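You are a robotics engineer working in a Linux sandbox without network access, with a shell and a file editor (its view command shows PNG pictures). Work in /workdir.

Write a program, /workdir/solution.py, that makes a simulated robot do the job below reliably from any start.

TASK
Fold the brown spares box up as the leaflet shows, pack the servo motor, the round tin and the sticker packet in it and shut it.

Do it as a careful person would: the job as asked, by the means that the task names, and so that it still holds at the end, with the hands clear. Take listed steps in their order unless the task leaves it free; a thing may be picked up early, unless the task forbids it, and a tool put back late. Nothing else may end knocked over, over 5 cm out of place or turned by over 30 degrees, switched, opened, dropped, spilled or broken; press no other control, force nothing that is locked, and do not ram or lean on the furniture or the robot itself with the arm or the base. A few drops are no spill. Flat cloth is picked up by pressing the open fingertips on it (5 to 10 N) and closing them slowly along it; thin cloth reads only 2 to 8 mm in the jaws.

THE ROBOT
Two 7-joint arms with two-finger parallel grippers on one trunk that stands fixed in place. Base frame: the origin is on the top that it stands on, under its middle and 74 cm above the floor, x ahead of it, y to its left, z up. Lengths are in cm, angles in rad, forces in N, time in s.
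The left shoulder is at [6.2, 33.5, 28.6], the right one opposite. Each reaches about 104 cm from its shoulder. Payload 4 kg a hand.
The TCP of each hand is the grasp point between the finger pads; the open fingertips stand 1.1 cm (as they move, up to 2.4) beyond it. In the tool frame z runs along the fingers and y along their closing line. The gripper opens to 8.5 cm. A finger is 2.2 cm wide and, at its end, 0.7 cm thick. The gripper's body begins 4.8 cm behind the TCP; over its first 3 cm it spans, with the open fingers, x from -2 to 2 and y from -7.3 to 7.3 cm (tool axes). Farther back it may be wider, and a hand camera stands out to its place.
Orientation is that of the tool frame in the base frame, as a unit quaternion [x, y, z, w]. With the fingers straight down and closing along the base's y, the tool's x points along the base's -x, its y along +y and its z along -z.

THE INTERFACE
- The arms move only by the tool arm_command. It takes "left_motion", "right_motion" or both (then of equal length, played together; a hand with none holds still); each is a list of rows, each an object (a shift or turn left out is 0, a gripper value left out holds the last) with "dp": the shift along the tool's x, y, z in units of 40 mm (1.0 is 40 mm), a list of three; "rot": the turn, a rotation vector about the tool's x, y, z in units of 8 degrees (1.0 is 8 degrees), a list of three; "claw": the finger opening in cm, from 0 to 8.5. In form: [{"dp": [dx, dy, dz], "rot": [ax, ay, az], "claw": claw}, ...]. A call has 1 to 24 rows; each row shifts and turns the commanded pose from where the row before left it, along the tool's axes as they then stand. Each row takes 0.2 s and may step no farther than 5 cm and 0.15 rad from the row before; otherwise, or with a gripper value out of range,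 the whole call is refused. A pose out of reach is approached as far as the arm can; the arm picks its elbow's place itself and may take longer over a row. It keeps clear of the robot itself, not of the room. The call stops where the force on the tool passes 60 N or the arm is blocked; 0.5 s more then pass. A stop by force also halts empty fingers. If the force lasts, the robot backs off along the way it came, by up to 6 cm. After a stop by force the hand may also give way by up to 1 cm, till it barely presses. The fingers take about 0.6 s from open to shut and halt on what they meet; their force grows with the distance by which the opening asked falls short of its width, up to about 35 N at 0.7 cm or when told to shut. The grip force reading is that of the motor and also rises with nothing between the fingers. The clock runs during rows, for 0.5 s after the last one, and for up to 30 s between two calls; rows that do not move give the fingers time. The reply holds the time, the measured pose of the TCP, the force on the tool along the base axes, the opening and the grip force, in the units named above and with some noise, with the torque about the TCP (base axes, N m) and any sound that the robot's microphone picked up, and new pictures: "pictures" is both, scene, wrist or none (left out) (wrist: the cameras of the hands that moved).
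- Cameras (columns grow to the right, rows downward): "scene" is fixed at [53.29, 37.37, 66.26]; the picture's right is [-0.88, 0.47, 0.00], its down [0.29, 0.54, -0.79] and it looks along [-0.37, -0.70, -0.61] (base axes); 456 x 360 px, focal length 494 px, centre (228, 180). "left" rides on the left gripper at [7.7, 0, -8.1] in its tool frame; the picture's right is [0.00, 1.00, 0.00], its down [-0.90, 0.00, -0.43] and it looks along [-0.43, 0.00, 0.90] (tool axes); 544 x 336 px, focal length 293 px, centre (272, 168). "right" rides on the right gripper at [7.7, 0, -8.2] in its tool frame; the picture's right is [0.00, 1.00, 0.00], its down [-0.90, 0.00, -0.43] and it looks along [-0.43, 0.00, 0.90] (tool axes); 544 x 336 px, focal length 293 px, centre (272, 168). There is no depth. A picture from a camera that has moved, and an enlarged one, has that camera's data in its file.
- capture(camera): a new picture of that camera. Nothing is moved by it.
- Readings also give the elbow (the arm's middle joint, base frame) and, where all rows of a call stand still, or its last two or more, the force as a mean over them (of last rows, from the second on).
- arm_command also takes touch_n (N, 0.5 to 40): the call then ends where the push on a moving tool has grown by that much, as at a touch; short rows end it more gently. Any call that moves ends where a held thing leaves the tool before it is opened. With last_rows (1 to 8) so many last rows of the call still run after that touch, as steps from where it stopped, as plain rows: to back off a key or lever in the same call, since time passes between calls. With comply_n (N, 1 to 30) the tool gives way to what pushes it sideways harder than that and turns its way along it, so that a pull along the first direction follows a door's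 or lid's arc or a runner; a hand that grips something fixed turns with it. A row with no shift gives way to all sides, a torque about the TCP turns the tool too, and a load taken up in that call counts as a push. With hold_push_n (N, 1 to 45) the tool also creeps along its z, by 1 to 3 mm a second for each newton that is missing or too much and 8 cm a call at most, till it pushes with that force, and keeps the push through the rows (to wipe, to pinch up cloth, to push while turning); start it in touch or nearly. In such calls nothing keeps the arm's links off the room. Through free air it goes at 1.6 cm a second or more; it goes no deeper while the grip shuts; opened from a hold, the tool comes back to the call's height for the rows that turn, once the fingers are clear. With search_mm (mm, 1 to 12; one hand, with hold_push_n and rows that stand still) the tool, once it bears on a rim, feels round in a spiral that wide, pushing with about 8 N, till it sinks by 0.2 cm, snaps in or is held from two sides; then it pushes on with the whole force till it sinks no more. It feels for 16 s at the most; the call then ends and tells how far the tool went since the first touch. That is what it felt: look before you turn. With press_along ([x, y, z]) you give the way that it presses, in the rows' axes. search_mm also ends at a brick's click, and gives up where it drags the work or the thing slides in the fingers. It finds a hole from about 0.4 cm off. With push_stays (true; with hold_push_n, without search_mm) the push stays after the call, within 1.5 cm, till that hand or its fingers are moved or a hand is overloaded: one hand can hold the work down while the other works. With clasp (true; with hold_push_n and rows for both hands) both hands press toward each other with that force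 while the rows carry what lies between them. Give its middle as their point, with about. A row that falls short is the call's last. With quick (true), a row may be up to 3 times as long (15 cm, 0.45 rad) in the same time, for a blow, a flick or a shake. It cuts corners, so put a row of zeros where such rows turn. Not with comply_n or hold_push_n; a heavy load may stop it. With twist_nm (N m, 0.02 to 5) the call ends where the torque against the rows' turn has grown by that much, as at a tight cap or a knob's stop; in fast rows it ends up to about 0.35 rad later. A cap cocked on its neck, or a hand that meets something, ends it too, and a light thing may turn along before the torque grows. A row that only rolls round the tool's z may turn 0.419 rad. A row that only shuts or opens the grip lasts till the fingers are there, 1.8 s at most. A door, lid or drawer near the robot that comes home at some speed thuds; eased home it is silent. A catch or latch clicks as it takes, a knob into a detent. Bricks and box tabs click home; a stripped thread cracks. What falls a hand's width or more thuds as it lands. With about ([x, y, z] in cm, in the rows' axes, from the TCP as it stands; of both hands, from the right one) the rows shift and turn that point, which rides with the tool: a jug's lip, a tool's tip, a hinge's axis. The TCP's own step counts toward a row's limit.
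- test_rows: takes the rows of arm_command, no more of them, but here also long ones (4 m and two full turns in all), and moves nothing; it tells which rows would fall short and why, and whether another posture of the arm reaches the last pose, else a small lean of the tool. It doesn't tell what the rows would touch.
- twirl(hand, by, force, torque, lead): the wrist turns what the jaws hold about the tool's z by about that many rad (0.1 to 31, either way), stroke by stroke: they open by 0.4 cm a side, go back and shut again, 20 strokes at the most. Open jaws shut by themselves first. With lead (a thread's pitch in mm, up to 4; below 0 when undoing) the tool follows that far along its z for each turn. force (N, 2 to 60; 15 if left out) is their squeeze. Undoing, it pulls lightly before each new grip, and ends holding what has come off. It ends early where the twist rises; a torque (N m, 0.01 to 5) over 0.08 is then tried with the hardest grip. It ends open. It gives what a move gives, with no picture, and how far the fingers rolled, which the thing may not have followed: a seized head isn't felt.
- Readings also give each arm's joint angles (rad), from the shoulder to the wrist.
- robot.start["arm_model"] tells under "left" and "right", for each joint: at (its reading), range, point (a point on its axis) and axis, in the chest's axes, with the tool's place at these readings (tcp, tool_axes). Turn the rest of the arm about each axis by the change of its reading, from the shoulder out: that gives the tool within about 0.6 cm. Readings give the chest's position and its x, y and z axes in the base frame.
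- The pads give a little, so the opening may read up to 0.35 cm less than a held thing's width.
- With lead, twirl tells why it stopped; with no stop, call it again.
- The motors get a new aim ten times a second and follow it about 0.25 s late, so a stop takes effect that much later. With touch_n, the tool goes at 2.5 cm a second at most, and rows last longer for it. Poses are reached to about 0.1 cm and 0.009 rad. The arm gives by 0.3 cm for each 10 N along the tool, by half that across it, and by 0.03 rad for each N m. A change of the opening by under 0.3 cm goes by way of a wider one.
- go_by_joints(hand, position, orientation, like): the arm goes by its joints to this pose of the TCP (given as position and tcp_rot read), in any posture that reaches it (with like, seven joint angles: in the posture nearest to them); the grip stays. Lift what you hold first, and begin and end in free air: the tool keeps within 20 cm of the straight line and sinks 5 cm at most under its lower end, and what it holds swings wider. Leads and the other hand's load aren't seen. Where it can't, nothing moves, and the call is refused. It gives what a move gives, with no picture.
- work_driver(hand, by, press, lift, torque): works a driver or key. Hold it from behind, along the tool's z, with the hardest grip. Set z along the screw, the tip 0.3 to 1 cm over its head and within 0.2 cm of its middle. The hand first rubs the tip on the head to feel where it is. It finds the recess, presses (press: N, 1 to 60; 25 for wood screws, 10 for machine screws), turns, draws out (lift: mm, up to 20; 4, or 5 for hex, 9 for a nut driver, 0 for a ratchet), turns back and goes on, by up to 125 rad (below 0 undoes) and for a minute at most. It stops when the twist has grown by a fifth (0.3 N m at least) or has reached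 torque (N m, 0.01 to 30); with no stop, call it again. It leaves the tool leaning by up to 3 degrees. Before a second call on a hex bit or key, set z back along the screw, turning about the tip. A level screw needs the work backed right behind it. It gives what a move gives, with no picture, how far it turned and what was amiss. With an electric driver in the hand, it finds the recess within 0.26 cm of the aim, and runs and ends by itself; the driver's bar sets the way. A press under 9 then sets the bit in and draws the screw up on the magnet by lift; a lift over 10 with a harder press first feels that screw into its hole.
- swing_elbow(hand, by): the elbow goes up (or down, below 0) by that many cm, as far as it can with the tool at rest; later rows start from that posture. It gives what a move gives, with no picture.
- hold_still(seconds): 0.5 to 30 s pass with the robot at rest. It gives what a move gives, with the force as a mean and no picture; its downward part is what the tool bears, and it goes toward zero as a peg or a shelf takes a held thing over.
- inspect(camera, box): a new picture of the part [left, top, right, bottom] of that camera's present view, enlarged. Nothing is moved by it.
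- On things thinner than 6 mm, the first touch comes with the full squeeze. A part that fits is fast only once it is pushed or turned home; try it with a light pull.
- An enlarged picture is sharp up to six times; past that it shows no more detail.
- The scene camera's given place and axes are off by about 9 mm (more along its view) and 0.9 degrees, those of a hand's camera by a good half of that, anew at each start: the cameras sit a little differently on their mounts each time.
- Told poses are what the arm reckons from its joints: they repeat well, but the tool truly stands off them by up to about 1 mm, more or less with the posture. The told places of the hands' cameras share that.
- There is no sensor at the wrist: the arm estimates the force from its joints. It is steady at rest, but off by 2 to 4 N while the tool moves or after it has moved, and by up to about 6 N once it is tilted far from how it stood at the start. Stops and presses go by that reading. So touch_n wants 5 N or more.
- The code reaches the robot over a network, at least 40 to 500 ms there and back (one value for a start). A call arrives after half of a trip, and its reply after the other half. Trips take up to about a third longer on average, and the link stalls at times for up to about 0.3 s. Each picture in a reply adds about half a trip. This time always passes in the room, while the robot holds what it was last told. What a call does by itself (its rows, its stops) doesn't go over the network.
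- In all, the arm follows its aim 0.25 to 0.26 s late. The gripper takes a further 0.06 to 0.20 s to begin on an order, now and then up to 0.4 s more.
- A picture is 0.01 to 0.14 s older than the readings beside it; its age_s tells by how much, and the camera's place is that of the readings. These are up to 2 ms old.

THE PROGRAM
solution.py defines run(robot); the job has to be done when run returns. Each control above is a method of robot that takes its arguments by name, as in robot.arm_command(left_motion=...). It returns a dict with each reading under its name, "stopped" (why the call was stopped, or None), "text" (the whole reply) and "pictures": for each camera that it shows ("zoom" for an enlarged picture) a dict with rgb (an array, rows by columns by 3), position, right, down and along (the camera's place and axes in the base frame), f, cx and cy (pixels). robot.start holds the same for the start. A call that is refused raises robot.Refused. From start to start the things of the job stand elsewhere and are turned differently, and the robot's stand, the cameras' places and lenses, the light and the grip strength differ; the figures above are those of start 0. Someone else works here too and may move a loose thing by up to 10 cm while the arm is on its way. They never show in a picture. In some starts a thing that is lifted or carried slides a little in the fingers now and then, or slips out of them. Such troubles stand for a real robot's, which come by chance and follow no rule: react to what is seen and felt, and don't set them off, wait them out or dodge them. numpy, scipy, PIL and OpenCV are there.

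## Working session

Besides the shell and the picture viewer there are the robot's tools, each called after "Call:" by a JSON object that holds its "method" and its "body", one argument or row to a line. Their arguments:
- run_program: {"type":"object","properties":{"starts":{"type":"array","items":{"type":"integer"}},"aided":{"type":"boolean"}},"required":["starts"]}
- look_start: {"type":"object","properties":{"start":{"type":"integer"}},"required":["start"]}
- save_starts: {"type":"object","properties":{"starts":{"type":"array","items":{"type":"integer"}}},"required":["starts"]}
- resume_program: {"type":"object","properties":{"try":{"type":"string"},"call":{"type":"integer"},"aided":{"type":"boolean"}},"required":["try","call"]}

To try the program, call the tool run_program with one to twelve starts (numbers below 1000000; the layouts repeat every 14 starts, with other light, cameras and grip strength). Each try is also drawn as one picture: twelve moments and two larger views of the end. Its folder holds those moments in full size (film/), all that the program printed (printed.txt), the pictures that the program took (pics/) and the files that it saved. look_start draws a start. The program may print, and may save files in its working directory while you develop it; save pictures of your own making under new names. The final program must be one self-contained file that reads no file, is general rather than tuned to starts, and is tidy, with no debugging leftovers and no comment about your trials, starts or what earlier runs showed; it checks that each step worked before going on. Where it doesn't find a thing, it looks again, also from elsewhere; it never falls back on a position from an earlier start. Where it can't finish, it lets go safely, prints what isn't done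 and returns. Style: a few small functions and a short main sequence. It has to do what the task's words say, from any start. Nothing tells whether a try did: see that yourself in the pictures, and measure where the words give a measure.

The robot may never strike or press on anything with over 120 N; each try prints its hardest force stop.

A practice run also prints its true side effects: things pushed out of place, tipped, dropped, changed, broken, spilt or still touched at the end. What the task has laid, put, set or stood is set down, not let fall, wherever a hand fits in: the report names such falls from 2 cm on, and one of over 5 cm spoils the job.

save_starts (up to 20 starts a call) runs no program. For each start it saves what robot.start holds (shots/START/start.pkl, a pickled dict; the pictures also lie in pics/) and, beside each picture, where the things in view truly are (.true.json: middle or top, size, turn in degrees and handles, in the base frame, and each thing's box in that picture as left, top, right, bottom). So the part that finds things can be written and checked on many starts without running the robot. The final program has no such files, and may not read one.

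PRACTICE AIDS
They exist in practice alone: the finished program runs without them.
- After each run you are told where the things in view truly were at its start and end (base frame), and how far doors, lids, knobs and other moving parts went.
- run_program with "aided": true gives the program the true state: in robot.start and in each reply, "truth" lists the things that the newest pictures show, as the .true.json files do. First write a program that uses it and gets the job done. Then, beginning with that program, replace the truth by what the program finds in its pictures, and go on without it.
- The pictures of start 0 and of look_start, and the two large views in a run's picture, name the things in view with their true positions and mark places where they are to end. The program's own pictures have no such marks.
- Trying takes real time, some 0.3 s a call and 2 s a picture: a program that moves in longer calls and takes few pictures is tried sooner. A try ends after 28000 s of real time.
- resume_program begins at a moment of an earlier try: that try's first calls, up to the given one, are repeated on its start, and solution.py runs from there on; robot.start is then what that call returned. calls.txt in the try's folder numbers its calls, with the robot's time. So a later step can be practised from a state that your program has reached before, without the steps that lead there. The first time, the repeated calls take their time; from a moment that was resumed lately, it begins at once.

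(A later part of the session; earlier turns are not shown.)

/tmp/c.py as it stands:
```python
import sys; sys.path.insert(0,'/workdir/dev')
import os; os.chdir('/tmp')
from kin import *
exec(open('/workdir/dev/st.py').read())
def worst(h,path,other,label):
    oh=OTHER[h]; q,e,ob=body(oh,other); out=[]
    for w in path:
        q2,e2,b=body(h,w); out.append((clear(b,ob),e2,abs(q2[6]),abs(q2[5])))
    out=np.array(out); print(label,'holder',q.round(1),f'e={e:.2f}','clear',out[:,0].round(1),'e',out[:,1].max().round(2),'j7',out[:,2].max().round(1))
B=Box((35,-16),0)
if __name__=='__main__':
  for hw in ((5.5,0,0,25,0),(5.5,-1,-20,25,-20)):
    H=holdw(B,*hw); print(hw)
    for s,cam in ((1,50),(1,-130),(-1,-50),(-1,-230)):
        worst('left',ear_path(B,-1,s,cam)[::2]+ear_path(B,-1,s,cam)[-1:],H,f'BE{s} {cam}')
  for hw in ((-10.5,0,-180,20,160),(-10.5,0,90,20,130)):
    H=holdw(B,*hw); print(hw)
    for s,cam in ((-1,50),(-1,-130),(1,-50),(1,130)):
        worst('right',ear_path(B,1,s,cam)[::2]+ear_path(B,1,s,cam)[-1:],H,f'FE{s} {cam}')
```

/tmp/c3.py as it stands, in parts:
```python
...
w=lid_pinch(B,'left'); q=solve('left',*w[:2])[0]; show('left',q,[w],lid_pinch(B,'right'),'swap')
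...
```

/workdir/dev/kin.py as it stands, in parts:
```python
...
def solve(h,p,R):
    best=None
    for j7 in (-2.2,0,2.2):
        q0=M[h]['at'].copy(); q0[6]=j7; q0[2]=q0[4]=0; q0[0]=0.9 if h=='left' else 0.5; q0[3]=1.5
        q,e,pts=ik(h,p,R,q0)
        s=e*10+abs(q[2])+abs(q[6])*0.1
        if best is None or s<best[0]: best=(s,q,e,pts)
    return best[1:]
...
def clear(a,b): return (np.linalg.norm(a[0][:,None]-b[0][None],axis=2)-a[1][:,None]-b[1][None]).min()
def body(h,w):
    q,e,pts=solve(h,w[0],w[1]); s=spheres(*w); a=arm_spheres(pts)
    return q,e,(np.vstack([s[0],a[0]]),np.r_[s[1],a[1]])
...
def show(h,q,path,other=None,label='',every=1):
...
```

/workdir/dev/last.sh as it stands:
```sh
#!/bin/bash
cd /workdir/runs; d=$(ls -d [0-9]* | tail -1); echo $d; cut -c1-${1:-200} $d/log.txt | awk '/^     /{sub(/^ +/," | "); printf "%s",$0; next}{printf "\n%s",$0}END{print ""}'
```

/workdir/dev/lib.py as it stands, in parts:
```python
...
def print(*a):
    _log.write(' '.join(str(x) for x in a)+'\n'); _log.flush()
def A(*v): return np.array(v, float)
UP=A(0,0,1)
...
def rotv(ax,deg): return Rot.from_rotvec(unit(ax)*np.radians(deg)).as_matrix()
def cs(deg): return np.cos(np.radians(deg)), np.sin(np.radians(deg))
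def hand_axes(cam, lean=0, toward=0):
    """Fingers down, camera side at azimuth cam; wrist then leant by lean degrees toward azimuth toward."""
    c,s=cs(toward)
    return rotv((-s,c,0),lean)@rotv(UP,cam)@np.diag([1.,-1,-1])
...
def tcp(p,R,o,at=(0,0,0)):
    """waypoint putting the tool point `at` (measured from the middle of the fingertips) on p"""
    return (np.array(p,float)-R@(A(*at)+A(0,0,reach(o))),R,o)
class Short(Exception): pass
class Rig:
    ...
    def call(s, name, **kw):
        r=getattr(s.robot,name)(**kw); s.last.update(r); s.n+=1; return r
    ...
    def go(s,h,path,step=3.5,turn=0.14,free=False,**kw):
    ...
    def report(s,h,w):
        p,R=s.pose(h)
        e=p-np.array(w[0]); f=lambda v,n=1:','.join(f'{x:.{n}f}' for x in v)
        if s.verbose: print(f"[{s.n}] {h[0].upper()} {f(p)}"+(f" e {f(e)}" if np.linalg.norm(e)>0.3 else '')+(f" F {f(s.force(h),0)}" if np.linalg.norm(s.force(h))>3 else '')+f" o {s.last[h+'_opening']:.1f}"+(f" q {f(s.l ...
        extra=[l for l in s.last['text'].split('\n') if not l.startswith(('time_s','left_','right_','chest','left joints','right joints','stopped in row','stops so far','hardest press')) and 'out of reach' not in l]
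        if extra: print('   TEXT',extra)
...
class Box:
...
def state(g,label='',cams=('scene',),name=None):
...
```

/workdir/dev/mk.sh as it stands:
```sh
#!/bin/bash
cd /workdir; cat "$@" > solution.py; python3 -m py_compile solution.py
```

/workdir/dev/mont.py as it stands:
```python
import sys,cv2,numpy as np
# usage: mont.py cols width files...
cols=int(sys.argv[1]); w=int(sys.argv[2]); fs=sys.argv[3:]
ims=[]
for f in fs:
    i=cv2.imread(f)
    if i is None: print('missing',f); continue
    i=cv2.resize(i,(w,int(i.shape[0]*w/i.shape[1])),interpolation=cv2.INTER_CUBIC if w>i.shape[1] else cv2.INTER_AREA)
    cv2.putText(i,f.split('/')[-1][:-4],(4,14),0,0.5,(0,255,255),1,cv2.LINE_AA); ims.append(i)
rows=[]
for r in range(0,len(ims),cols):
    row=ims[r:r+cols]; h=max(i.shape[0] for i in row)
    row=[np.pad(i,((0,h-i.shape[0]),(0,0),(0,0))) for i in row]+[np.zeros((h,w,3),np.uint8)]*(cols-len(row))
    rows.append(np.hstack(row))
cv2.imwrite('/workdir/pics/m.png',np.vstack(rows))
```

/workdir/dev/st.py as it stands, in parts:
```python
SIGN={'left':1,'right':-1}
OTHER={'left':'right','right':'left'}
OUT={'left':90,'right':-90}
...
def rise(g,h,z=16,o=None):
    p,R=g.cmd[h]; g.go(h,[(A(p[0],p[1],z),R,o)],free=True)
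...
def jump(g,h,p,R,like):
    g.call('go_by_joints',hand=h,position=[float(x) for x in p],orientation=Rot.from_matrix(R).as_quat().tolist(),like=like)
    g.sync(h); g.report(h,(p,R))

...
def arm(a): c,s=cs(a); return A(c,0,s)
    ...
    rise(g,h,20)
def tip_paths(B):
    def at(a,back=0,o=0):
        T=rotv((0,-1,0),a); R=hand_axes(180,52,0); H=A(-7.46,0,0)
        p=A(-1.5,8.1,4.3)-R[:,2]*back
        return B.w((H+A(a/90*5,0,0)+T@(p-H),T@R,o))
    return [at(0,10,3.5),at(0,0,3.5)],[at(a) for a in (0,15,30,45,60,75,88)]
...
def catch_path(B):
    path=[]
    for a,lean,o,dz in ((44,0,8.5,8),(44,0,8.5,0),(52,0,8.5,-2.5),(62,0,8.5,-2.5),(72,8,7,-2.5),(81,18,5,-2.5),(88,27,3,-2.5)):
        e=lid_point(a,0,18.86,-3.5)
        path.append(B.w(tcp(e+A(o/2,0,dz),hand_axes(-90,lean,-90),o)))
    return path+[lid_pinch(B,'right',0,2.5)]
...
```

View /workdir/start0/pics/000_scene.png

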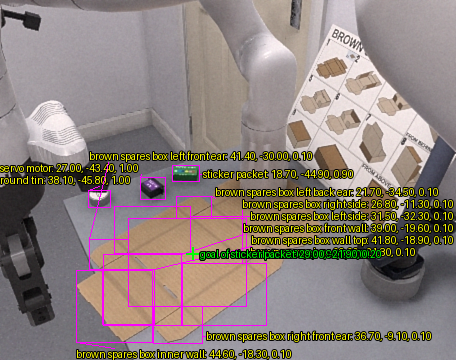

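View /workdir/pics/leaf.png

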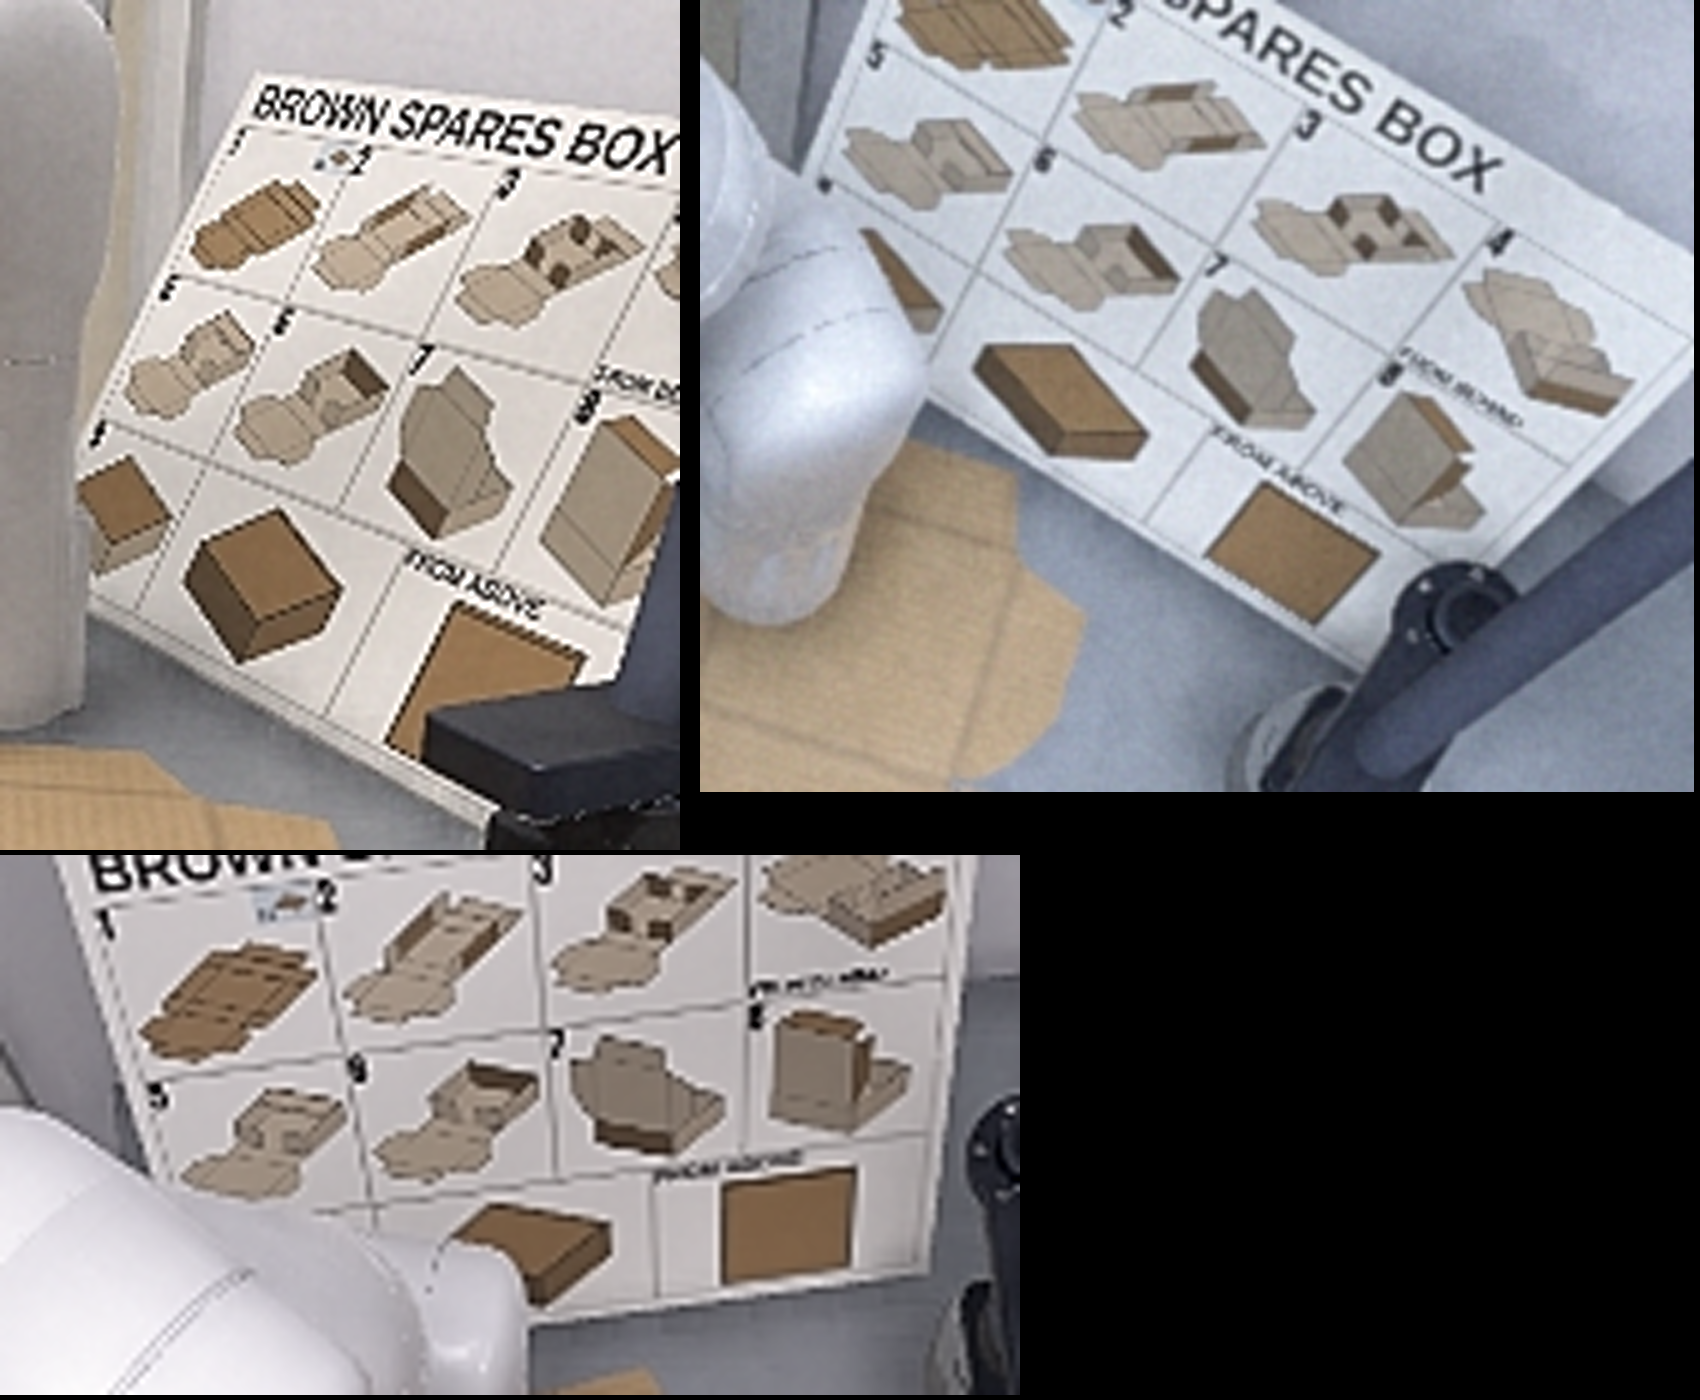

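```bash
cd /workdir; python3 dev/mont.py 2 700 runs/019_start1/b_scene.png runs/019_start1/b_right.png; python3 - <<'E'
import pickle,json
p,t=pickle.load(open('/workdir/runs/019_start1/b_scene.pkl','rb'))
for x in t: print({k:v for k,v in x.items() if k!='box'})
E
```

```text
{'name': 'brown spares box', 'centre': [35.8, -16.4, 0.1], 'size': [16.2, 14.9, 0.2], 'yaw': 90.0, 'tilt': 0, 'foot_top_z': [0.0, 0.2]}
{'name': 'servo motor', 'centre': [40.3, -48.0, 1.0], 'size': [5.4, 4.2, 2.0], 'yaw': -19.0, 'tilt': 0, 'foot_top_z': [0.0, 2.0]}
{'name': 'round tin', 'centre': [30.9, -51.2, 1.0], 'size': [4.3, 4.3, 2.0], 'yaw': -116.0, 'tilt': 0, 'foot_top_z': [0.0, 2.0]}
{'name': 'sticker packet', 'centre': [19.1, -51.6, 0.9], 'size': [5.5, 3.6, 1.8], 'yaw': -176.0, 'tilt': 0, 'foot_top_z': [0.0, 1.8]}
{'name': 'brown spares box wall top', 'centre': [43.0, -16.4, 5.4], 'moves': 'turns', 'axis': [0.0, -1.0, 0.0], 'pivot': [43.3, -16.4, 5.4], 'now': 89.6, 'shut_open': [90.0, 0.0]}
{'name': 'brown spares box inner wall', 'centre': [42.7, -16.4, 2.8], 'handles': [[42.7, -16.4, 1.0]], 'moves': 'turns', 'axis': [0.0, -1.0, 0.0], 'pivot': [42.8, -16.4, 5.4], 'now': 89.6, 'shut_open': [90.0, 0.0]}
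{'name': 'brown spares box front wall', 'centre': [43.3, -16.4, 2.8], 'moves': 'turns', 'axis': [0.0, -1.0, 0.0], 'pivot': [43.2, -16.4, 0.1], 'now': 89.5, 'shut_open': [90.0, 0.0]}
{'name': 'brown spares box right side', 'centre': [35.8, -8.3, 2.8], 'moves': 'turns', 'axis': [1.0, 0.0, 0.0], 'pivot': [35.8, -8.3, 0.1], 'now': 89.3, 'shut_open': [90.0, 0.0]}
{'name': 'brown spares box left front ear', 'centre': [43.0, -21.6, 2.8], 'handles': [[43.0, -19.3, 1.7]], 'moves': 'turns', 'axis': [0.0, -0.01, 1.0], 'pivot': [43.0, -24.6, 2.8], 'now': 89.6, 'shut_open': [90.0, 0.0]}
{'name': 'brown spares box left side', 'centre': [35.8, -24.6, 2.8], 'moves': 'turns', 'axis': [-1.0, 0.0, 0.0], 'pivot': [35.8, -24.5, 0.1], 'now': 89.3, 'shut_open': [90.0, 0.0]}
{'name': 'brown spares box right back ear', 'centre': [28.7, -11.1, 2.8], 'handles': [[28.9, -13.3, 2.4]], 'moves': 'turns', 'axis': [0.0, 0.01, 1.0], 'pivot': [28.5, -8.3, 2.8], 'now': 93.8, 'shut_open': [90.0, 0.0]}
{'name': 'brown spares box left back ear', 'centre': [28.6, -21.7, 2.8], 'handles': [[28.7, -19.6, 1.7]], 'moves': 'turns', 'axis': [0.0, 0.01, -1.0], 'pivot': [28.6, -24.6, 2.8], 'now': 91.5, 'shut_open': [90.0, 0.0]}
{'name': 'brown spares box back wall', 'centre': [25.7, -16.4, 0.1], 'moves': 'turns', 'axis': [0.0, 1.0, 0.0], 'pivot': [28.3, -16.4, 0.1], 'now': 0.0, 'shut_open': [90.0, 0.0]}
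{'name': 'brown spares box lid', 'centre': [15.9, -16.4, 0.1], 'moves': 'turns', 'axis': [0.0, 1.0, 0.0], 'pivot': [23.0, -16.4, 0.1], 'now': -0.0, 'shut_open': [90.0, 0.0]}
{'name': 'brown spares box right lid wing', 'centre': [15.5, -6.6, 0.1], 'handles': [[14.2, -4.9, 0.1]], 'moves': 'turns', 'axis': [1.0, 0.0, 0.0], 'pivot': [15.9, -8.7, 0.1], 'now': 0.1, 'shut_open': [90.0, 0.0]}
{'name': 'brown spares box lid flap', 'centre': [6.6, -16.4, 0.1], 'handles': [[5.0, -16.4, 0.1]], 'moves': 'turns', 'axis': [0.0, 1.0, 0.0], 'pivot': [8.8, -16.4, 0.1], 'now': 0.5, 'shut_open': [90.0, 0.0]}
```

View /workdir/pics/m.png

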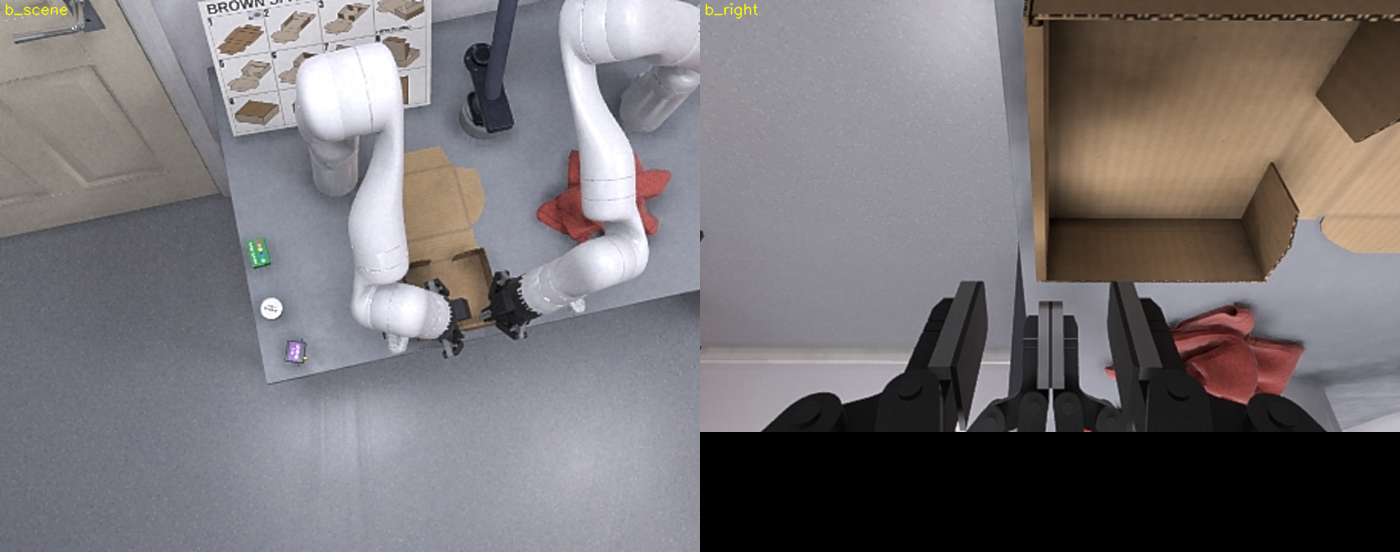

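```bash
cd /workdir; cat /tmp/c3.py; cat > /tmp/c4.py <<'E'
import sys; sys.path.insert(0,'/workdir/dev')
from kin import *
exec(open('/workdir/dev/st.py').read())
B=Box((35.5,-16.3),0)
def tip(B,lean,shift,u=-1.5):
    def at(a,up=0,o=0):
        T=rotv((0,-1,0),a); R=hand_axes(180,lean,0); H=A(-7.46,0,0)
        p=A(u,8.1,4.3+up)
        return B.w((H+A(a/90*shift,0,0)+T@(p-H),T@R,o))
    return [at(0,9,3.5),at(0,0,3.5)]+[at(a) for a in (15,30,45,60,75,88,60,30,0)]
for lean,shift in ((52,10),(45,12),(40,13)):
    P=tip(B,lean,shift)
    q,e,pts=solve('left',P[0][0],P[0][1]); print(lean,shift,q,e)
    show('left',q,P)
E
python3 /tmp/c4.py
```

```text
exec(open('/tmp/c.py').read().split("if __name__")[0])
B=Box((35.5,-16.4),0)
print(M['left']['range'].T)
curl,up,off,over,tuck,free=front_paths(B)
show('right',[-0.3,1.1,0.0,1.5,-0.9,1.3,-2.1],curl+up,every=4,label='calib')
a,t=tip_paths(B); q=solve('left',*a[0][:2])[0]; show('left',q,a+t,every=2,label='tip')
c=catch_path(B); q=solve('right',*c[0][:2])[0]; show('right',q,c,t[0],'catch',2)
for h in('left','right'):
    w=wing_path(B,h); q=solve(h,*w[0][:2])[0]; show(h,q,w,lid_pinch(B,OTHER[h]),'wing',3)
w=lid_pinch(B,'left'); q=solve('left',*w[:2])[0]; show('left',q,[w],lid_pinch(B,'right'),'swap')
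show('left',q,flap_path(B,'left'),B.w(tcp((7.2,-3,2.1),hand_axes(-90,35,-90),0)),'flap',2)
52 10 [ 0.63  1.15 -0.11  0.87 -0.46  1.84  2.48] 3.129836326045217e-14
 l [34. -8. 13.] [ 0.6  1.1 -0.1  0.9 -0.5  1.8  2.5] e=0.0  pole 23 elbow [37. 11. 46.]
 l [34. -8.  4.] [ 0.6  1.3 -0.1  0.9 -0.4  1.7  2.6] e=0.0  pole 23 elbow [39. 10. 40.]
 l [34. -8.  6.] [ 0.7  1.1 -0.   1.1 -0.4  1.5  2.6] e=0.0  pole 22 elbow [35. 10. 49.]
 l [34. -8.  7.] [ 0.8  0.9  0.   1.3 -0.3  1.2  2.5] e=0.0  pole 20 elbow [29. 10. 55.]
 l [34. -8.  7.] [ 1.   0.8  0.1  1.6 -0.2  0.9  2.4] e=0.0  pole 17 elbow [23.  9. 59.]
 l [34. -8.  7.] [ 1.2  0.7  0.3  1.7 -0.1  0.7  2.2] e=0.0  pole 10 elbow [16.  8. 61.]
 l [34. -8.  7.] [1.6 0.7 0.5 1.9 0.1 0.4 1.9] e=0.0  pole 1 elbow [ 7.  5. 60.]
 l [34. -8.  6.] [1.9 0.9 0.8 2.  0.1 0.3 1.7] e=0.0  pole -6 elbow [-2.  1. 55.]
 l [34. -8.  7.] [ 1.2  0.7  0.2  1.7 -0.   0.7  2.2] e=0.0  pole 11 elbow [16.  8. 61.]
 l [34. -8.  7.] [ 0.8  0.9 -0.   1.3 -0.3  1.2  2.5] e=0.0  pole 21 elbow [29. 10. 55.]
 l [34. -8.  4.] [ 0.6  1.3 -0.1  0.9 -0.4  1.7  2.5] e=0.0  pole 23 elbow [39. 10. 40.]
45 12 [ 0.69  1.06 -0.    0.98 -0.47  1.74  2.53] 2.2200817646667314e-14
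 l [34. -8. 13.] [ 0.7  1.1 -0.   1.  -0.5  1.7  2.5] e=0.0  pole 23 elbow [35. 10. 49.]
 l [34. -8.  4.] [ 0.7  1.2 -0.   1.  -0.5  1.6  2.6] e=0.0  pole 23 elbow [36.  9. 44.]
 l [35. -8.  6.] [ 0.8  1.   0.1  1.2 -0.4  1.4  2.6] e=0.0  pole 21 elbow [32.  9. 51.]
 l [35. -8.  7.] [ 0.9  0.8  0.1  1.4 -0.3  1.1  2.5] e=0.0  pole 18 elbow [26.  9. 57.]
 l [35. -8.  7.] [ 1.1  0.7  0.2  1.6 -0.2  0.8  2.4] e=0.0  pole 14 elbow [19.  8. 60.]
 l [35. -8.  7.] [ 1.4  0.7  0.4  1.8 -0.1  0.6  2.2] e=0.0  pole 6 elbow [12.  6. 61.]
 l [35. -8.  7.] [1.7 0.8 0.7 1.9 0.  0.4 1.9] e=0.0  pole -3 elbow [ 3.  3. 58.]
 l [36. -8.  6.] [2.  1.  0.9 2.  0.  0.2 1.7] e=0.0  pole -4 elbow [-7. -1. 51.]
 l [35. -8.  7.] [ 1.4  0.7  0.4  1.8 -0.1  0.6  2.1] e=0.0  pole 7 elbow [12.  6. 61.]
 l [35. -8.  7.] [ 0.9  0.8  0.1  1.4 -0.3  1.1  2.5] e=0.0  pole 19 elbow [26.  9. 57.]
 l [34. -8.  4.] [ 0.7  1.2 -0.   1.  -0.4  1.6  2.6] e=0.0  pole 23 elbow [37.  9. 44.]
40 13 [ 0.71  0.99 -0.    1.06 -0.43  1.65  2.52] 1.9477523600566806e-14
 l [34. -8. 13.] [ 0.7  1.  -0.   1.1 -0.4  1.7  2.5] e=0.0  pole 22 elbow [33. 10. 52.]
 l [34. -8.  4.] [ 0.7  1.1  0.   1.1 -0.4  1.5  2.6] e=0.0  pole 22 elbow [35.  9. 47.]
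 l [35. -8.  6.] [ 0.8  0.9  0.1  1.3 -0.4  1.3  2.6] e=0.0  pole 20 elbow [30.  9. 53.]
 l [35. -8.  7.] [ 1.   0.8  0.1  1.5 -0.3  1.   2.5] e=0.0  pole 17 elbow [24.  9. 58.]
 l [36. -8.  7.] [ 1.2  0.7  0.3  1.7 -0.2  0.7  2.3] e=0.0  pole 12 elbow [17.  8. 60.]
 l [36. -8.  7.] [ 1.5  0.7  0.5  1.8 -0.   0.5  2.1] e=0.0  pole 4 elbow [10.  5. 60.]
 l [36. -8.  7.] [1.8 0.9 0.8 1.9 0.1 0.3 1.8] e=0.0  pole -5 elbow [-0.  1. 56.]
 l [37. -8.  6.] [2.  1.1 1.  2.  0.  0.2 1.7] e=0.0  pole -3 elbow [-9. -1. 47.]
 l [36. -8.  7.] [1.4 0.7 0.5 1.8 0.  0.5 2. ] e=0.0  pole 4 elbow [10.  6. 60.]
 l [35. -8.  7.] [ 0.9  0.8  0.1  1.5 -0.2  1.   2.4] e=0.0  pole 18 elbow [25.  9. 58.]
 l [34. -8.  4.] [ 0.7  1.1 -0.   1.1 -0.4  1.5  2.6] e=0.0  pole 23 elbow [36.  9. 47.]
```

```bash
cd /workdir; cat >> dev/st.py <<'E'
def tip_at(B,a,up=0,o=0,lean=50,shift=11):
    T=rotv((0,-1,0),a); H=A(-7.46,0,0)
    return B.w((H+A(a/90*shift,0,0)+T@(A(-1.5,8.1,4.3+up)-H),T@hand_axes(180,lean,0),o))
def swing(g,h,by):
    try: g.call('swing_elbow',hand=h,by=by)
    except g.robot.Refused as e: print('refused',e)
    g.report(h,g.cmd[h])
E
cat > dev/e10.py <<'E'
def main(robot):
    g=Rig(robot); B=Box((35.8,-16.4),0); g.verbose=2
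    rise(g,'left',20); rise(g,'right',20)
    c=catch_path(B)
    jump(g,'right',A(30,-40,28),hand_axes(-90),[-0.2,0.3,0,1.9,0,1.0,-1.2])
    h='left'
    w=tip_at(B,0,14,3.5); jump(g,h,w[0],w[1],[0.63,1.1,0,0.9,-0.46,1.84,2.48])
    g.go(h,[tip_at(B,0,5,3.5),tip_at(B,0,0,3.5)],step=2)
    g.go(h,[tip_at(B,0)]*4); state(g,'grip',(h,'scene'),'a')
    g.go(h,[tip_at(B,a) for a in (15,30,45)],step=1.5,turn=0.1); state(g,'',(h,))
    g.go(h,[tip_at(B,a) for a in (60,)],step=1.5,turn=0.1); state(g,'',(h,))
    swing(g,h,10)
    g.go(h,[tip_at(B,a) for a in (70,78)],step=1.5,turn=0.1); state(g,'',(h,'scene'),'b')
    g.call('hold_still',seconds=6)
    g.go(h,[tip_at(B,a) for a in (60,45,30,15,0)],step=1.5,turn=0.1); state(g,'back',(h,'scene'),'c')
E
dev/mk.sh dev/lib.py dev/st.py dev/e10.py
```

```text
(no output)
```

Call:
{"method": "resume_program", "body": {
  "try": "019_start1",
  "call": 216,
  "aided": true
}}

```text
start 1: the program ran to its end; ended at 402 s after 20 calls; force stops 0; side effects: spares right side is still touched; picture: runs/020_start1/film.png
truly, at the start (base frame, cm): brown spares box middle [25.2, -27.7, 0.1], turned 110.0 degrees; servo motor middle [40.3, -48.0, 1.0], turned -19.0 degrees; brown spares box inside top [25.1, -27.7, 0.2], turned 110.0 degrees; round tin middle [30.9, -51.2, 1.0], turned -116.0 degrees; sticker packet middle [19.1, -51.6, 0.9], turned -176.0 degrees; brown spares box right front ear middle [31.1, -14.2, 0.1], turned to -0.0 degrees (shut 90.0, open 0.0); brown spares box inner wall middle [40.1, -22.3, 0.1], turned to -0.0 degrees (shut 90.0, open 0.0); brown spares box wall top middle [37.5, -23.3, 0.1], turned to -0.0 degrees (shut 90.0, open 0.0); brown spares box front wall middle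 [34.7, -24.3, 0.1], turned to -0.0 degrees (shut 90.0, open 0.0); brown spares box right side middle [21.6, -17.6, 0.1], turned to -0.0 degrees (shut 90.0, open 0.0); red t-shirt middle [22.5, 19.8, 2.6], its own corners (two of the hem, then the upper outer ends) [[28.0, 22.1, 0.6], [25.4, 17.4, 0.2], [21.6, 23.1, 0.1], [22.6, 5.2, 0.7]], the middle of its top edge [18.5, 16.0, 0.2], 20% lying open; brown spares box left front ear middle [38.4, -34.3, 0.1], turned to -0.0 degrees (shut 90.0, open 0.0); brown spares box left side middle [28.9, -37.8, 0.1], turned to -0.0 degrees (shut 90.0, open 0.0); brown spares box right back ear middle [12.1, -21.0, 0.1], turned to 0.0 degrees (shut 90.0, open 0.0); brown spares box left back ear middle [19.4, -41.2, 0.1], turned to 0.0 degrees (shut 90.0, open 0.0); brown spares box back wall middle [15.7, -31.1, 0.1], turned to -0.0 degrees (shut 90.0, open 0.0)
truly, at the end (base frame, cm): brown spares box middle [35.7, -16.3, 0.1], turned 90.0 degrees; servo motor middle [40.3, -48.0, 1.0], turned -19.0 degrees; brown spares box inside top [35.6, -16.3, 0.2], turned 90.0 degrees; round tin middle [30.9, -51.2, 1.0], turned -116.0 degrees; sticker packet middle [19.1, -51.6, 0.9], turned -176.0 degrees; brown spares box right side middle [35.7, -8.2, 2.8], turned to 90.4 degrees (shut 90.0, open 0.0); brown spares box right back ear middle [28.6, -11.0, 2.7], turned to 92.3 degrees (shut 90.0, open 0.0); brown spares box inner wall middle [42.6, -16.3, 2.8], turned to 89.7 degrees (shut 90.0, open 0.0); brown spares box wall top middle [42.9, -16.3, 5.4], turned to 89.6 degrees (shut 90.0, open 0.0); brown spares box back wall middle [25.9, -16.3, 1.4], turned to 28.4 degrees (shut 90.0, open 0.0); brown spares box front wall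 middle [43.2, -16.3, 2.8], turned to 89.5 degrees (shut 90.0, open 0.0); brown spares box left back ear middle [28.4, -21.6, 2.8], turned to 90.0 degrees (shut 90.0, open 0.0); brown spares box left side middle [35.6, -24.4, 2.8], turned to 89.2 degrees (shut 90.0, open 0.0); brown spares box right lid wing middle [17.0, -6.4, 6.1], turned to 0.3 degrees (shut 90.0, open 0.0); brown spares box lid middle [17.2, -16.2, 5.9], turned to -1.0 degrees (shut 90.0, open 0.0); brown spares box left lid wing middle [16.9, -26.0, 6.1], turned to 0.1 degrees (shut 90.0, open 0.0)
truly, parts that move: brown spares box right front ear turns from 90 (shut) to 0 (open) degrees: -0 at the start, -0 to -0 on the way, -0 at the end; brown spares box inner wall turns from 90 (shut) to 0 (open) degrees: -0 at the start, -0 to 126.7 on the way, 89.7 at the end; brown spares box wall top turns from 90 (shut) to 0 (open) degrees: -0 at the start, -0 to 90.9 on the way, 89.6 at the end; brown spares box front wall turns from 90 (shut) to 0 (open) degrees: -0 at the start, -0 to 90.5 on the way, 89.5 at the end; brown spares box right side turns from 90 (shut) to 0 (open) degrees: -0 at the start, -0 to 90.4 on the way, 90.4 at the end; brown spares box left front ear turns from 90 (shut) to 0 (open) degrees: -0 at the start, -0 to 90 on the way, 89.6 at the end; brown spares box left side turns from 90 (shut) to 0 (open) degrees: -0 at the start, -0 to 89.3 on the way, 89.2 at the end; brown spares box right back ear turns from 90 (shut) to 0 (open) degrees: 0 at the start, 0 to 93.9 on the way, 92.3 at the end
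```

```bash
cd /workdir; dev/last.sh; d=$(ls -d runs/[0-9]* | tail -1); python3 dev/mont.py 3 520 $d/{a,b,c}_scene.png $d/{a,b,c}_left.png
```

```text
020_start1

[1] L 42.4,-11.9,20.0 o 0.0 q 1.3,0.7,1.1,1.6,-1.1,1.2,-1.6
[2] R 42.6,-19.2,20.0 o 4.0 q 0.0,0.3,0.0,2.0,-0.6,0.9,-1.2
[3] R 29.9,-40.0,28.1 o 4.0 q -0.5,-0.1,-0.2,2.0,-0.0,1.2,-1.2
[4] L 34.4,-8.3,18.3 o 0.0 q 0.6,1.1,-0.1,0.8,-0.5,1.9,2.4
[5] L 34.3,-8.2,4.3 F -3,0,0 o 3.5 q 0.6,1.3,-0.1,0.9,-0.4,1.7,2.5
[6] L 34.3,-8.2,4.3 o 0.2 q 0.6,1.3,-0.1,0.9,-0.4,1.7,2.6 | grip S+=90 S-=89 BE+=94 BE-=92 FW=90 WT=90 IW=90 x=35.8 y=-16.4 z=0.1 yaw=90
[9] L 35.1,-8.2,7.3 o 0.2 q 1.0,0.8,0.1,1.6,-0.2,0.9,2.4 | BE-=91 BW=45 x=39.1 z=5.4 tilt=45
[11] L 34.9,-8.3,7.4 F 1,-1,3 o 0.2 q 1.2,0.7,0.3,1.7,-0.1,0.6,2.2 | BE+=93 BW=60 z=6.6 yaw=89 tilt=60
[13] L 34.9,-8.3,7.4 o 0.2 q 1.2,0.7,0.3,1.7,-0.1,0.6,2.2
[14] L 34.9,-8.3,6.8 o 0.2 q 1.6,0.8,0.6,1.9,0.1,0.4,1.8 | BW=78 z=7.4 tilt=78
[18] L 34.2,-8.2,4.4 o 0.2 q 0.6,1.3,-0.1,0.9,-0.4,1.7,2.5 | back S+=90 S-=89 BE+=92 BE-=90 FW=90 WT=90 IW=90 BW=28 LID=-1 x=35.7 y=-16.3 z=0.1 yaw=90 tilt=0
```

View /workdir/pics/m.png

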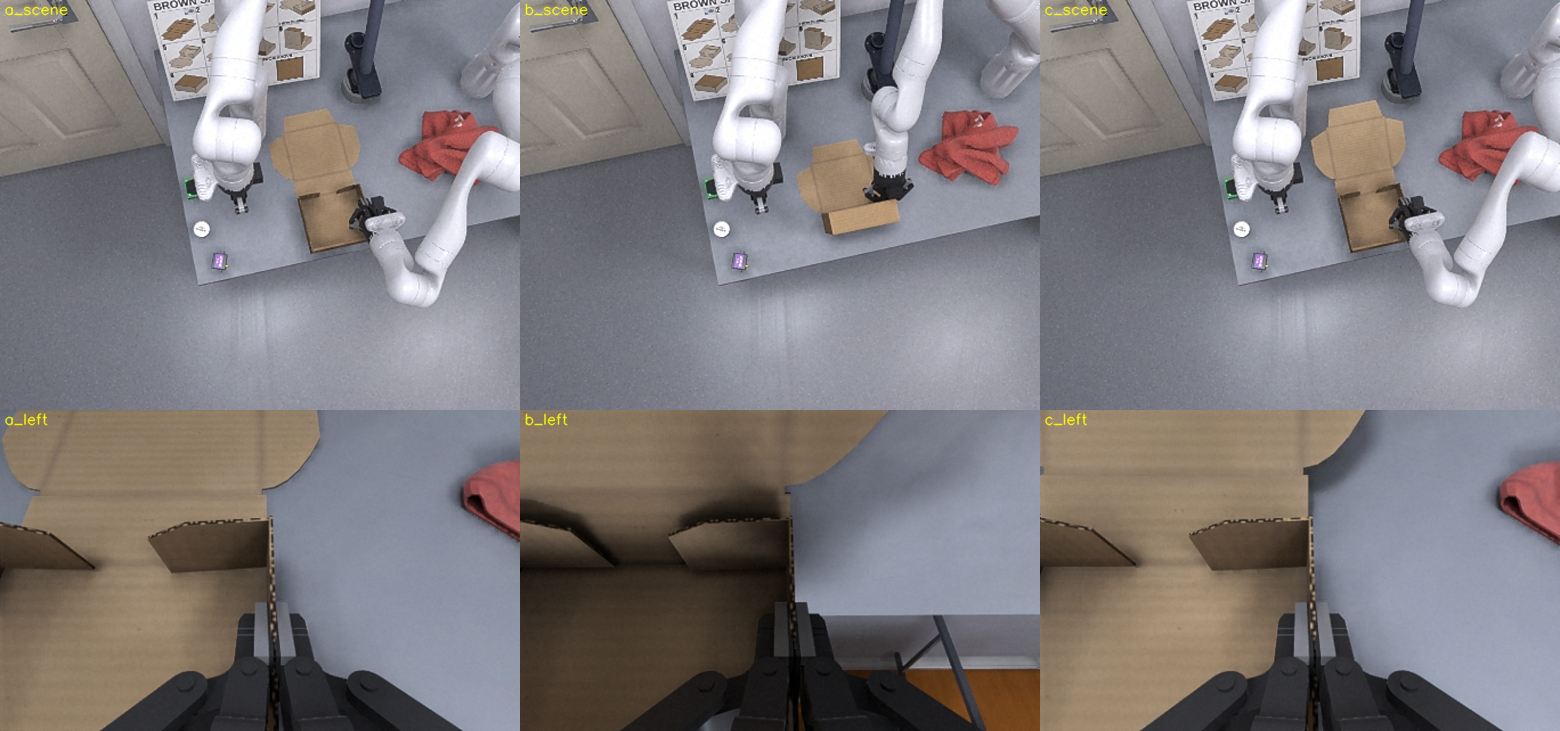

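```bash
cd /workdir; python3 - <<'E'
import re
s=open('dev/st.py').read()
i=s.index('def tip_paths'); s=s[:i]
s+='''
def go2(g,pairs,step=2.0,turn=0.1):
    """pairs: list of {hand: way}"""
    rows={h:[] for h in pairs[0]}
    for pair in pairs:
        n=max(len(g.rows(h,[w],step,turn)[0]) for h,w in pair.items())
        for h,w in pair.items():
            p,R=g.cmd[h]; rv=Rot.from_matrix(R.T@w[1]).as_rotvec()
            rows[h]+=g.rows(h,[(p+(w[0]-p)*(i+1)/n,R@Rot.from_rotvec(rv*(i+1)/n).as_matrix(),w[2]) for i in range(n)],9,9)[0]
            g.cmd[h]=(np.array(w[0]),w[1])
    for i in range(0,len(rows['left']),24):
        r=g.call('arm_command',left_motion=rows['left'][i:i+24],right_motion=rows['right'][i:i+24])
        if r['stopped'] or 'out of reach' in r['text']:
            print('SHORT',r['text']); raise Short()
    for h,w in pairs[-1].items(): g.report(h,w)
def tilt_way(B,a,up=0,o=0):
    T=rotv((0,1,0),a); H=A(-7.46,0,0); lift=14.92*cs(a)[1]+min(a,10)*0.02
    return B.w((H+UP*lift+T@(A(2,8.1,4.3+up)-H),T@hand_axes(180,-18,0),o))
def lid_way(B,h,o,tilt=0,up=0):
    s=SIGN[h]; R=hand_axes(OUT[h],27,OUT[h]); lean=tilt*24/68
    top=A(-7.46,s*4,14.92*cs(tilt)[1])+24.2*arm(90+lean)
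    p=tcp(top-UP*6.0+A(o/2*0.6*(tilt>0),0,0),R,0)[0]
    return B.w((p-R[:,2]*up,R,o))
def lid_point(wall,lid,r,v,off=0):
    b=lambda a: arm(180-a)
    return A(-7.46,v,0.1)+5.33*b(wall)+r*b(wall+lid)+off*b(wall+lid+90)
def wing_path(B,h,end=156,cam=0,lean=50):
    s=SIGN[h]; R=hand_axes(cam,lean,OUT[h]); path=[]
    for a,r in ((-35,4.2),(0,3.7),(25,3.7),(50,3.7),(75,3.8),(90,3.9),(105,2.8),(120,3.6),(138,3.7),(end,3.7)):
        c,sn=cs(a); u=r*sn-0.1*c+(-1.1 if a<=90 else 1.1); v=r*c+0.1*sn+0.45
        path.append(B.w(tcp((-7.46+u,s*(7.72+v),14),R,0)))
    return path
def flap_path(B,h):
    s=SIGN[h]; path=[]; V=A(0,s,0)
    for wall,flap in ((90,0),(80,15),(70,32),(62,50),(55,68),(50,85),(48,100)):
        d=arm(180-wall-flap); c,sn=cs(np.interp(flap,[0,60],[27,35])); z=-(d*c+V*sn); x=V*c-d*sn
        path.append(B.w(tcp(lid_point(wall,0,14.21,s*3)+d*1.9,np.column_stack([x,np.cross(z,x),z]),0.5)))
    return path
'''
open('dev/st.py','w').write(s)
E
cat > /tmp/c4.py <<'E'
import sys; sys.path.insert(0,'/workdir/dev')
from kin import *
exec(open('/workdir/dev/st.py').read())
B=Box((35.5,-16.3),0)
P=[tilt_way(B,0,9,3.5)]+[tilt_way(B,a) for a in (0,20,40,68,40,20,0)]
q,e,pts=solve('left',P[0][0],P[0][1]); show('left',q,P)
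Q=[lid_way(B,'right',8.5,68,8)]+[lid_way(B,'right',o,a) for a,o in ((68,8.5),(40,6),(20,4),(0,2))]
q,e,pts=solve('right',Q[0][0],Q[0][1]); show('right',q,Q)
for a,o in ((68,8.5),(40,6),(20,4),(0,2)):
    print(a,clear(body('left',tilt_way(B,a))[2],body('right',lid_way(B,'right',o,a))[2]))
for h in('left','right'):
    w=wing_path(B,h); q=solve(h,*w[0][:2])[0]; show(h,q,w,lid_way(B,OTHER[h],0),'wing',3)
E
python3 /tmp/c4.py
```

```text
 l [38. -8. 13.] [1.1 0.6 0.  1.7 0.4 0.7 1.8] e=0.0  pole 14 elbow [17. 13. 64.]
 l [38. -8.  4.] [1.1 0.7 0.1 1.8 0.5 0.5 1.7] e=0.0  pole 13 elbow [19.  7. 59.]
 l [38. -8.  6.] [ 0.7  0.8 -0.3  1.5  0.2  0.9  2.1] e=0.0  pole 22 elbow [29. 13. 58.]
 l [38. -8.  7.] [ 0.6  1.  -0.4  1.2  0.1  1.2  2.3] e=0.0  pole 23 elbow [36. 15. 52.]
 l [36. -8.  7.] [ 0.5  1.3 -0.5  0.8 -0.1  1.7  2.4] e=0.0  pole 23 elbow [42. 14. 40.]
 l [38. -8.  7.] [ 0.6  1.  -0.4  1.2  0.1  1.2  2.3] e=0.0  pole 23 elbow [36. 15. 52.]
 l [38. -8.  6.] [ 0.7  0.8 -0.3  1.5  0.2  0.9  2.1] e=0.0  pole 22 elbow [29. 13. 58.]
 l [38. -8.  4.] [1.1 0.7 0.1 1.8 0.5 0.5 1.6] e=0.0  pole 13 elbow [19.  7. 59.]
 r [ 21. -25.  39.] [-0.4 -0.4  0.   2.  -0.4  1.7 -1.2] e=0.0  pole 22 elbow [ -9. -28.  68.]
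 r [ 21. -21.  32.] [-0.3 -0.4 -0.1  2.2 -0.5  1.5 -1.2] e=0.0  pole 22 elbow [ -9. -28.  68.]
 r [ 24. -21.  29.] [-0.3 -0.3 -0.1  2.2 -0.5  1.3 -1.2] e=0.0  pole 23 elbow [ -4. -30.  69.]
 r [ 26. -21.  25.] [-0.3 -0.1 -0.2  2.3 -0.5  1.1 -1.1] e=0.0  pole 23 elbow [  0. -32.  70.]
 r [ 28. -21.  20.] [-0.3  0.  -0.2  2.4 -0.6  0.9 -1. ] e=0.0  pole 23 elbow [  6. -34.  71.]
68 18.95469156349638
40 12.261426739512652
20 7.948739134585191
0 6.8790574537335525
wing holder [-0.1  0.  -0.   2.4 -0.6  0.9 -1. ] e=0.0
wing l [24. -3. 16.] [ 0.5  0.4 -0.1  2.5  1.1 -0.8 -1.7] e=2.2 other 15.1 pole 15 elbow [22. 24. 67.]
wing l [30. -4. 16.] [ 0.5  0.5 -0.1  2.4  1.3 -0.7 -1.9] e=0.0 other 13.9 pole 20 elbow [24. 25. 66.]
wing l [32. -7. 16.] [ 0.5  0.5 -0.1  2.3  1.3 -0.7 -2. ] e=0.0 other 11.4 pole 22 elbow [25. 24. 65.]
wing l [ 31. -10.  16.] [ 0.6  0.5 -0.1  2.3  1.2 -0.7 -2. ] e=0.0 other 8.7 pole 21 elbow [24. 22. 65.]
wing holder [ 0.9  0.3 -0.   2.  -0.6  0.5 -2.1] e=0.0
wing r [ 24. -30.  16.] [-0.8  0.5 -0.   2.4 -0.6  1.1  1.4] e=0.0 other 15.1 pole 23 elbow [ 19. -48.  66.]
wing r [ 30. -29.  16.] [-0.7  0.5 -0.1  2.3 -0.7  1.1  1.3] e=0.0 other 13.9 pole 23 elbow [ 21. -47.  65.]
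wing r [ 32. -26.  16.] [-0.7  0.5 -0.1  2.3 -0.8  1.   1.2] e=0.0 other 11.4 pole 23 elbow [ 22. -46.  65.]
wing r [ 31. -23.  16.] [-0.6  0.5 -0.2  2.4 -0.9  1.   1.2] e=0.0 other 8.7 pole 23 elbow [ 22. -45.  66.]
```

```bash
cd /workdir; python3 - <<'E'
import json,glob
for i in range(14):
    seen={}
    for f in glob.glob(f'shots/{i}/pics/*.true.json')+glob.glob(f'shots/{i}/*.true.json'):
        d=json.load(open(f)); d=d if isinstance(d,list) else d.get('things',d)
        for x in d:
            if 'spares box ' not in x['name']: seen[x['name']]=(x.get('centre'),x.get('size') if not x['name'].startswith(('servo','round','stick','brown')) else '',x.get('yaw'))
    print(i,{k:v for k,v in seen.items() if not k.startswith(('servo','round','stick'))})
E
```

```text
0 {'brown spares box': ([29.2, -21.8, 0.1], '', 103.0)}
1 {'brown spares box': ([25.2, -27.7, 0.1], '', 110.0), 'red t-shirt': ([22.5, 19.8, 2.6], None, None)}
2 {'brown spares box': ([30.6, -19.0, 0.1], '', 102.0)}
3 {'brown spares box': ([34.7, -20.5, 0.1], '', 91.0)}
4 {'brown spares box': ([28.8, -22.8, 0.1], '', 98.0), 'red t-shirt': ([22.5, 24.8, 2.6], None, None)}
5 {'brown spares box': ([26.9, -21.1, 0.1], '', 82.0)}
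6 {'brown spares box': ([26.9, -28.7, 0.1], '', 94.0)}
7 {'brown spares box': ([29.0, -25.6, 0.1], '', 117.0)}
8 {'brown spares box': ([19.9, 16.3, 0.1], '', 140.0), 'leaflet': ([34.3, -7.0, 13.8], [42.0, 17.4, 27.5], -139.0)}
9 {'brown spares box': ([25.9, -15.9, 0.1], '', 106.0)}
10 {'brown spares box': ([26.1, -20.7, 0.1], '', 106.0)}
11 {'brown spares box': ([28.2, -26.9, 0.1], '', 107.0), 'red t-shirt': ([22.5, 19.8, 2.6], None, None)}
12 {'brown spares box': ([29.9, -25.9, 0.1], '', 60.0), 'red t-shirt': ([22.5, 19.8, 2.6], None, None)}
13 {'brown spares box': ([30.7, -26.9, 0.1], '', 109.0), 'red t-shirt': ([22.5, 19.8, 2.6], None, None)}
```

```bash
cd /workdir; python3 - <<'E'
s=open('dev/st.py').read()
s=s.replace("def wing_path(B,h,end=156,cam=0,lean=50):\n    s=SIGN[h]; R=hand_axes(cam,lean,OUT[h]); path=[]","def wing_path(B,h,end=156,cam=0,lean=45):\n    s=SIGN[h]; R=hand_axes(cam,lean,75*s); path=[]")
open('dev/st.py','w').write(s)
E
python3 /tmp/c4.py | grep wing
cat > dev/e10.py <<'E'
def main(robot):
    g=Rig(robot); B=Box((35.8,-16.4),0); g.verbose=2
    rise(g,'left',20); rise(g,'right',20)
    jump(g,'right',A(30,-36,36),hand_axes(-90,27,-90),[-0.3,0,0,1.9,-0.4,1.3,-1.2])
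    h='left'
    w=tilt_way(B,0,12,3.5); jump(g,h,w[0],w[1],[1.1,0.6,0,1.7,0.4,0.7,1.8])
    g.go(h,[tilt_way(B,0,5,3.5),tilt_way(B,0,0,3.5)],step=2)
    g.go(h,[tilt_way(B,0)]*4); state(g,'grip',(h,))
    g.go(h,[tilt_way(B,a) for a in (10,20,35,50,68)],step=1.5,turn=0.1); state(g,'',(h,))
    h='right'
    g.go(h,[lid_way(B,h,8.5,68,9)]); state(g,'',(h,'scene'),'a')
    g.go(h,[lid_way(B,h,8.5,68)],step=1.5); state(g,'',(h,'scene'),'b')
    g.verbose=0
    for a,o in ((54,7),(40,6),(26,4.5),(12,3),(0,2)):
        go2(g,[{'left':tilt_way(B,a),'right':lid_way(B,h,o,a)}]); state(g,'',(h,'left'))
    g.verbose=2
    g.go(h,[lid_way(B,h,0)]*4); state(g,'pinched',(h,'scene'),'c')
    g.go('left',[tilt_way(B,0,0,2.5)]*3); state(g,'let go',(h,'left'))
E
dev/mk.sh dev/lib.py dev/st.py dev/e10.py
```

```text
wing holder [-0.1  0.  -0.   2.4 -0.6  0.9 -1. ] e=0.0
wing l [25. -3. 16.] [ 0.5  0.4 -0.   2.3 -1.5  0.8  0.8] e=0.0 other 15.0 pole 17 elbow [21. 24. 67.]
wing l [30. -4. 16.] [ 0.5  0.5  0.   2.2 -1.3  0.8  0.7] e=0.0 other 13.9 pole 22 elbow [24. 24. 66.]
wing l [32. -7. 16.] [ 0.6  0.5  0.   2.1 -1.3  0.8  0.6] e=0.0 other 11.4 pole 23 elbow [25. 22. 65.]
wing l [ 31. -10.  16.] [ 0.6  0.5  0.   2.1 -1.3  0.8  0.5] e=0.0 other 8.6 pole 23 elbow [24. 21. 65.]
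wing holder [ 0.9  0.3 -0.   2.  -0.6  0.5 -2.1] e=0.0
wing r [ 25. -29.  16.] [-0.6  0.4  0.   2.3 -0.5  1.1  1. ] e=0.0 other 15.0 pole 23 elbow [ 20. -44.  67.]
wing r [ 30. -29.  16.] [-0.5  0.5 -0.   2.2 -0.6  1.1  0.9] e=0.0 other 13.9 pole 23 elbow [ 23. -44.  66.]
wing r [ 32. -25.  16.] [-0.5  0.5 -0.1  2.2 -0.6  1.1  0.9] e=0.0 other 11.4 pole 23 elbow [ 24. -43.  65.]
wing r [ 31. -23.  16.] [-0.4  0.5 -0.1  2.2 -0.7  1.1  0.9] e=0.0 other 8.6 pole 23 elbow [ 23. -41.  66.]
```

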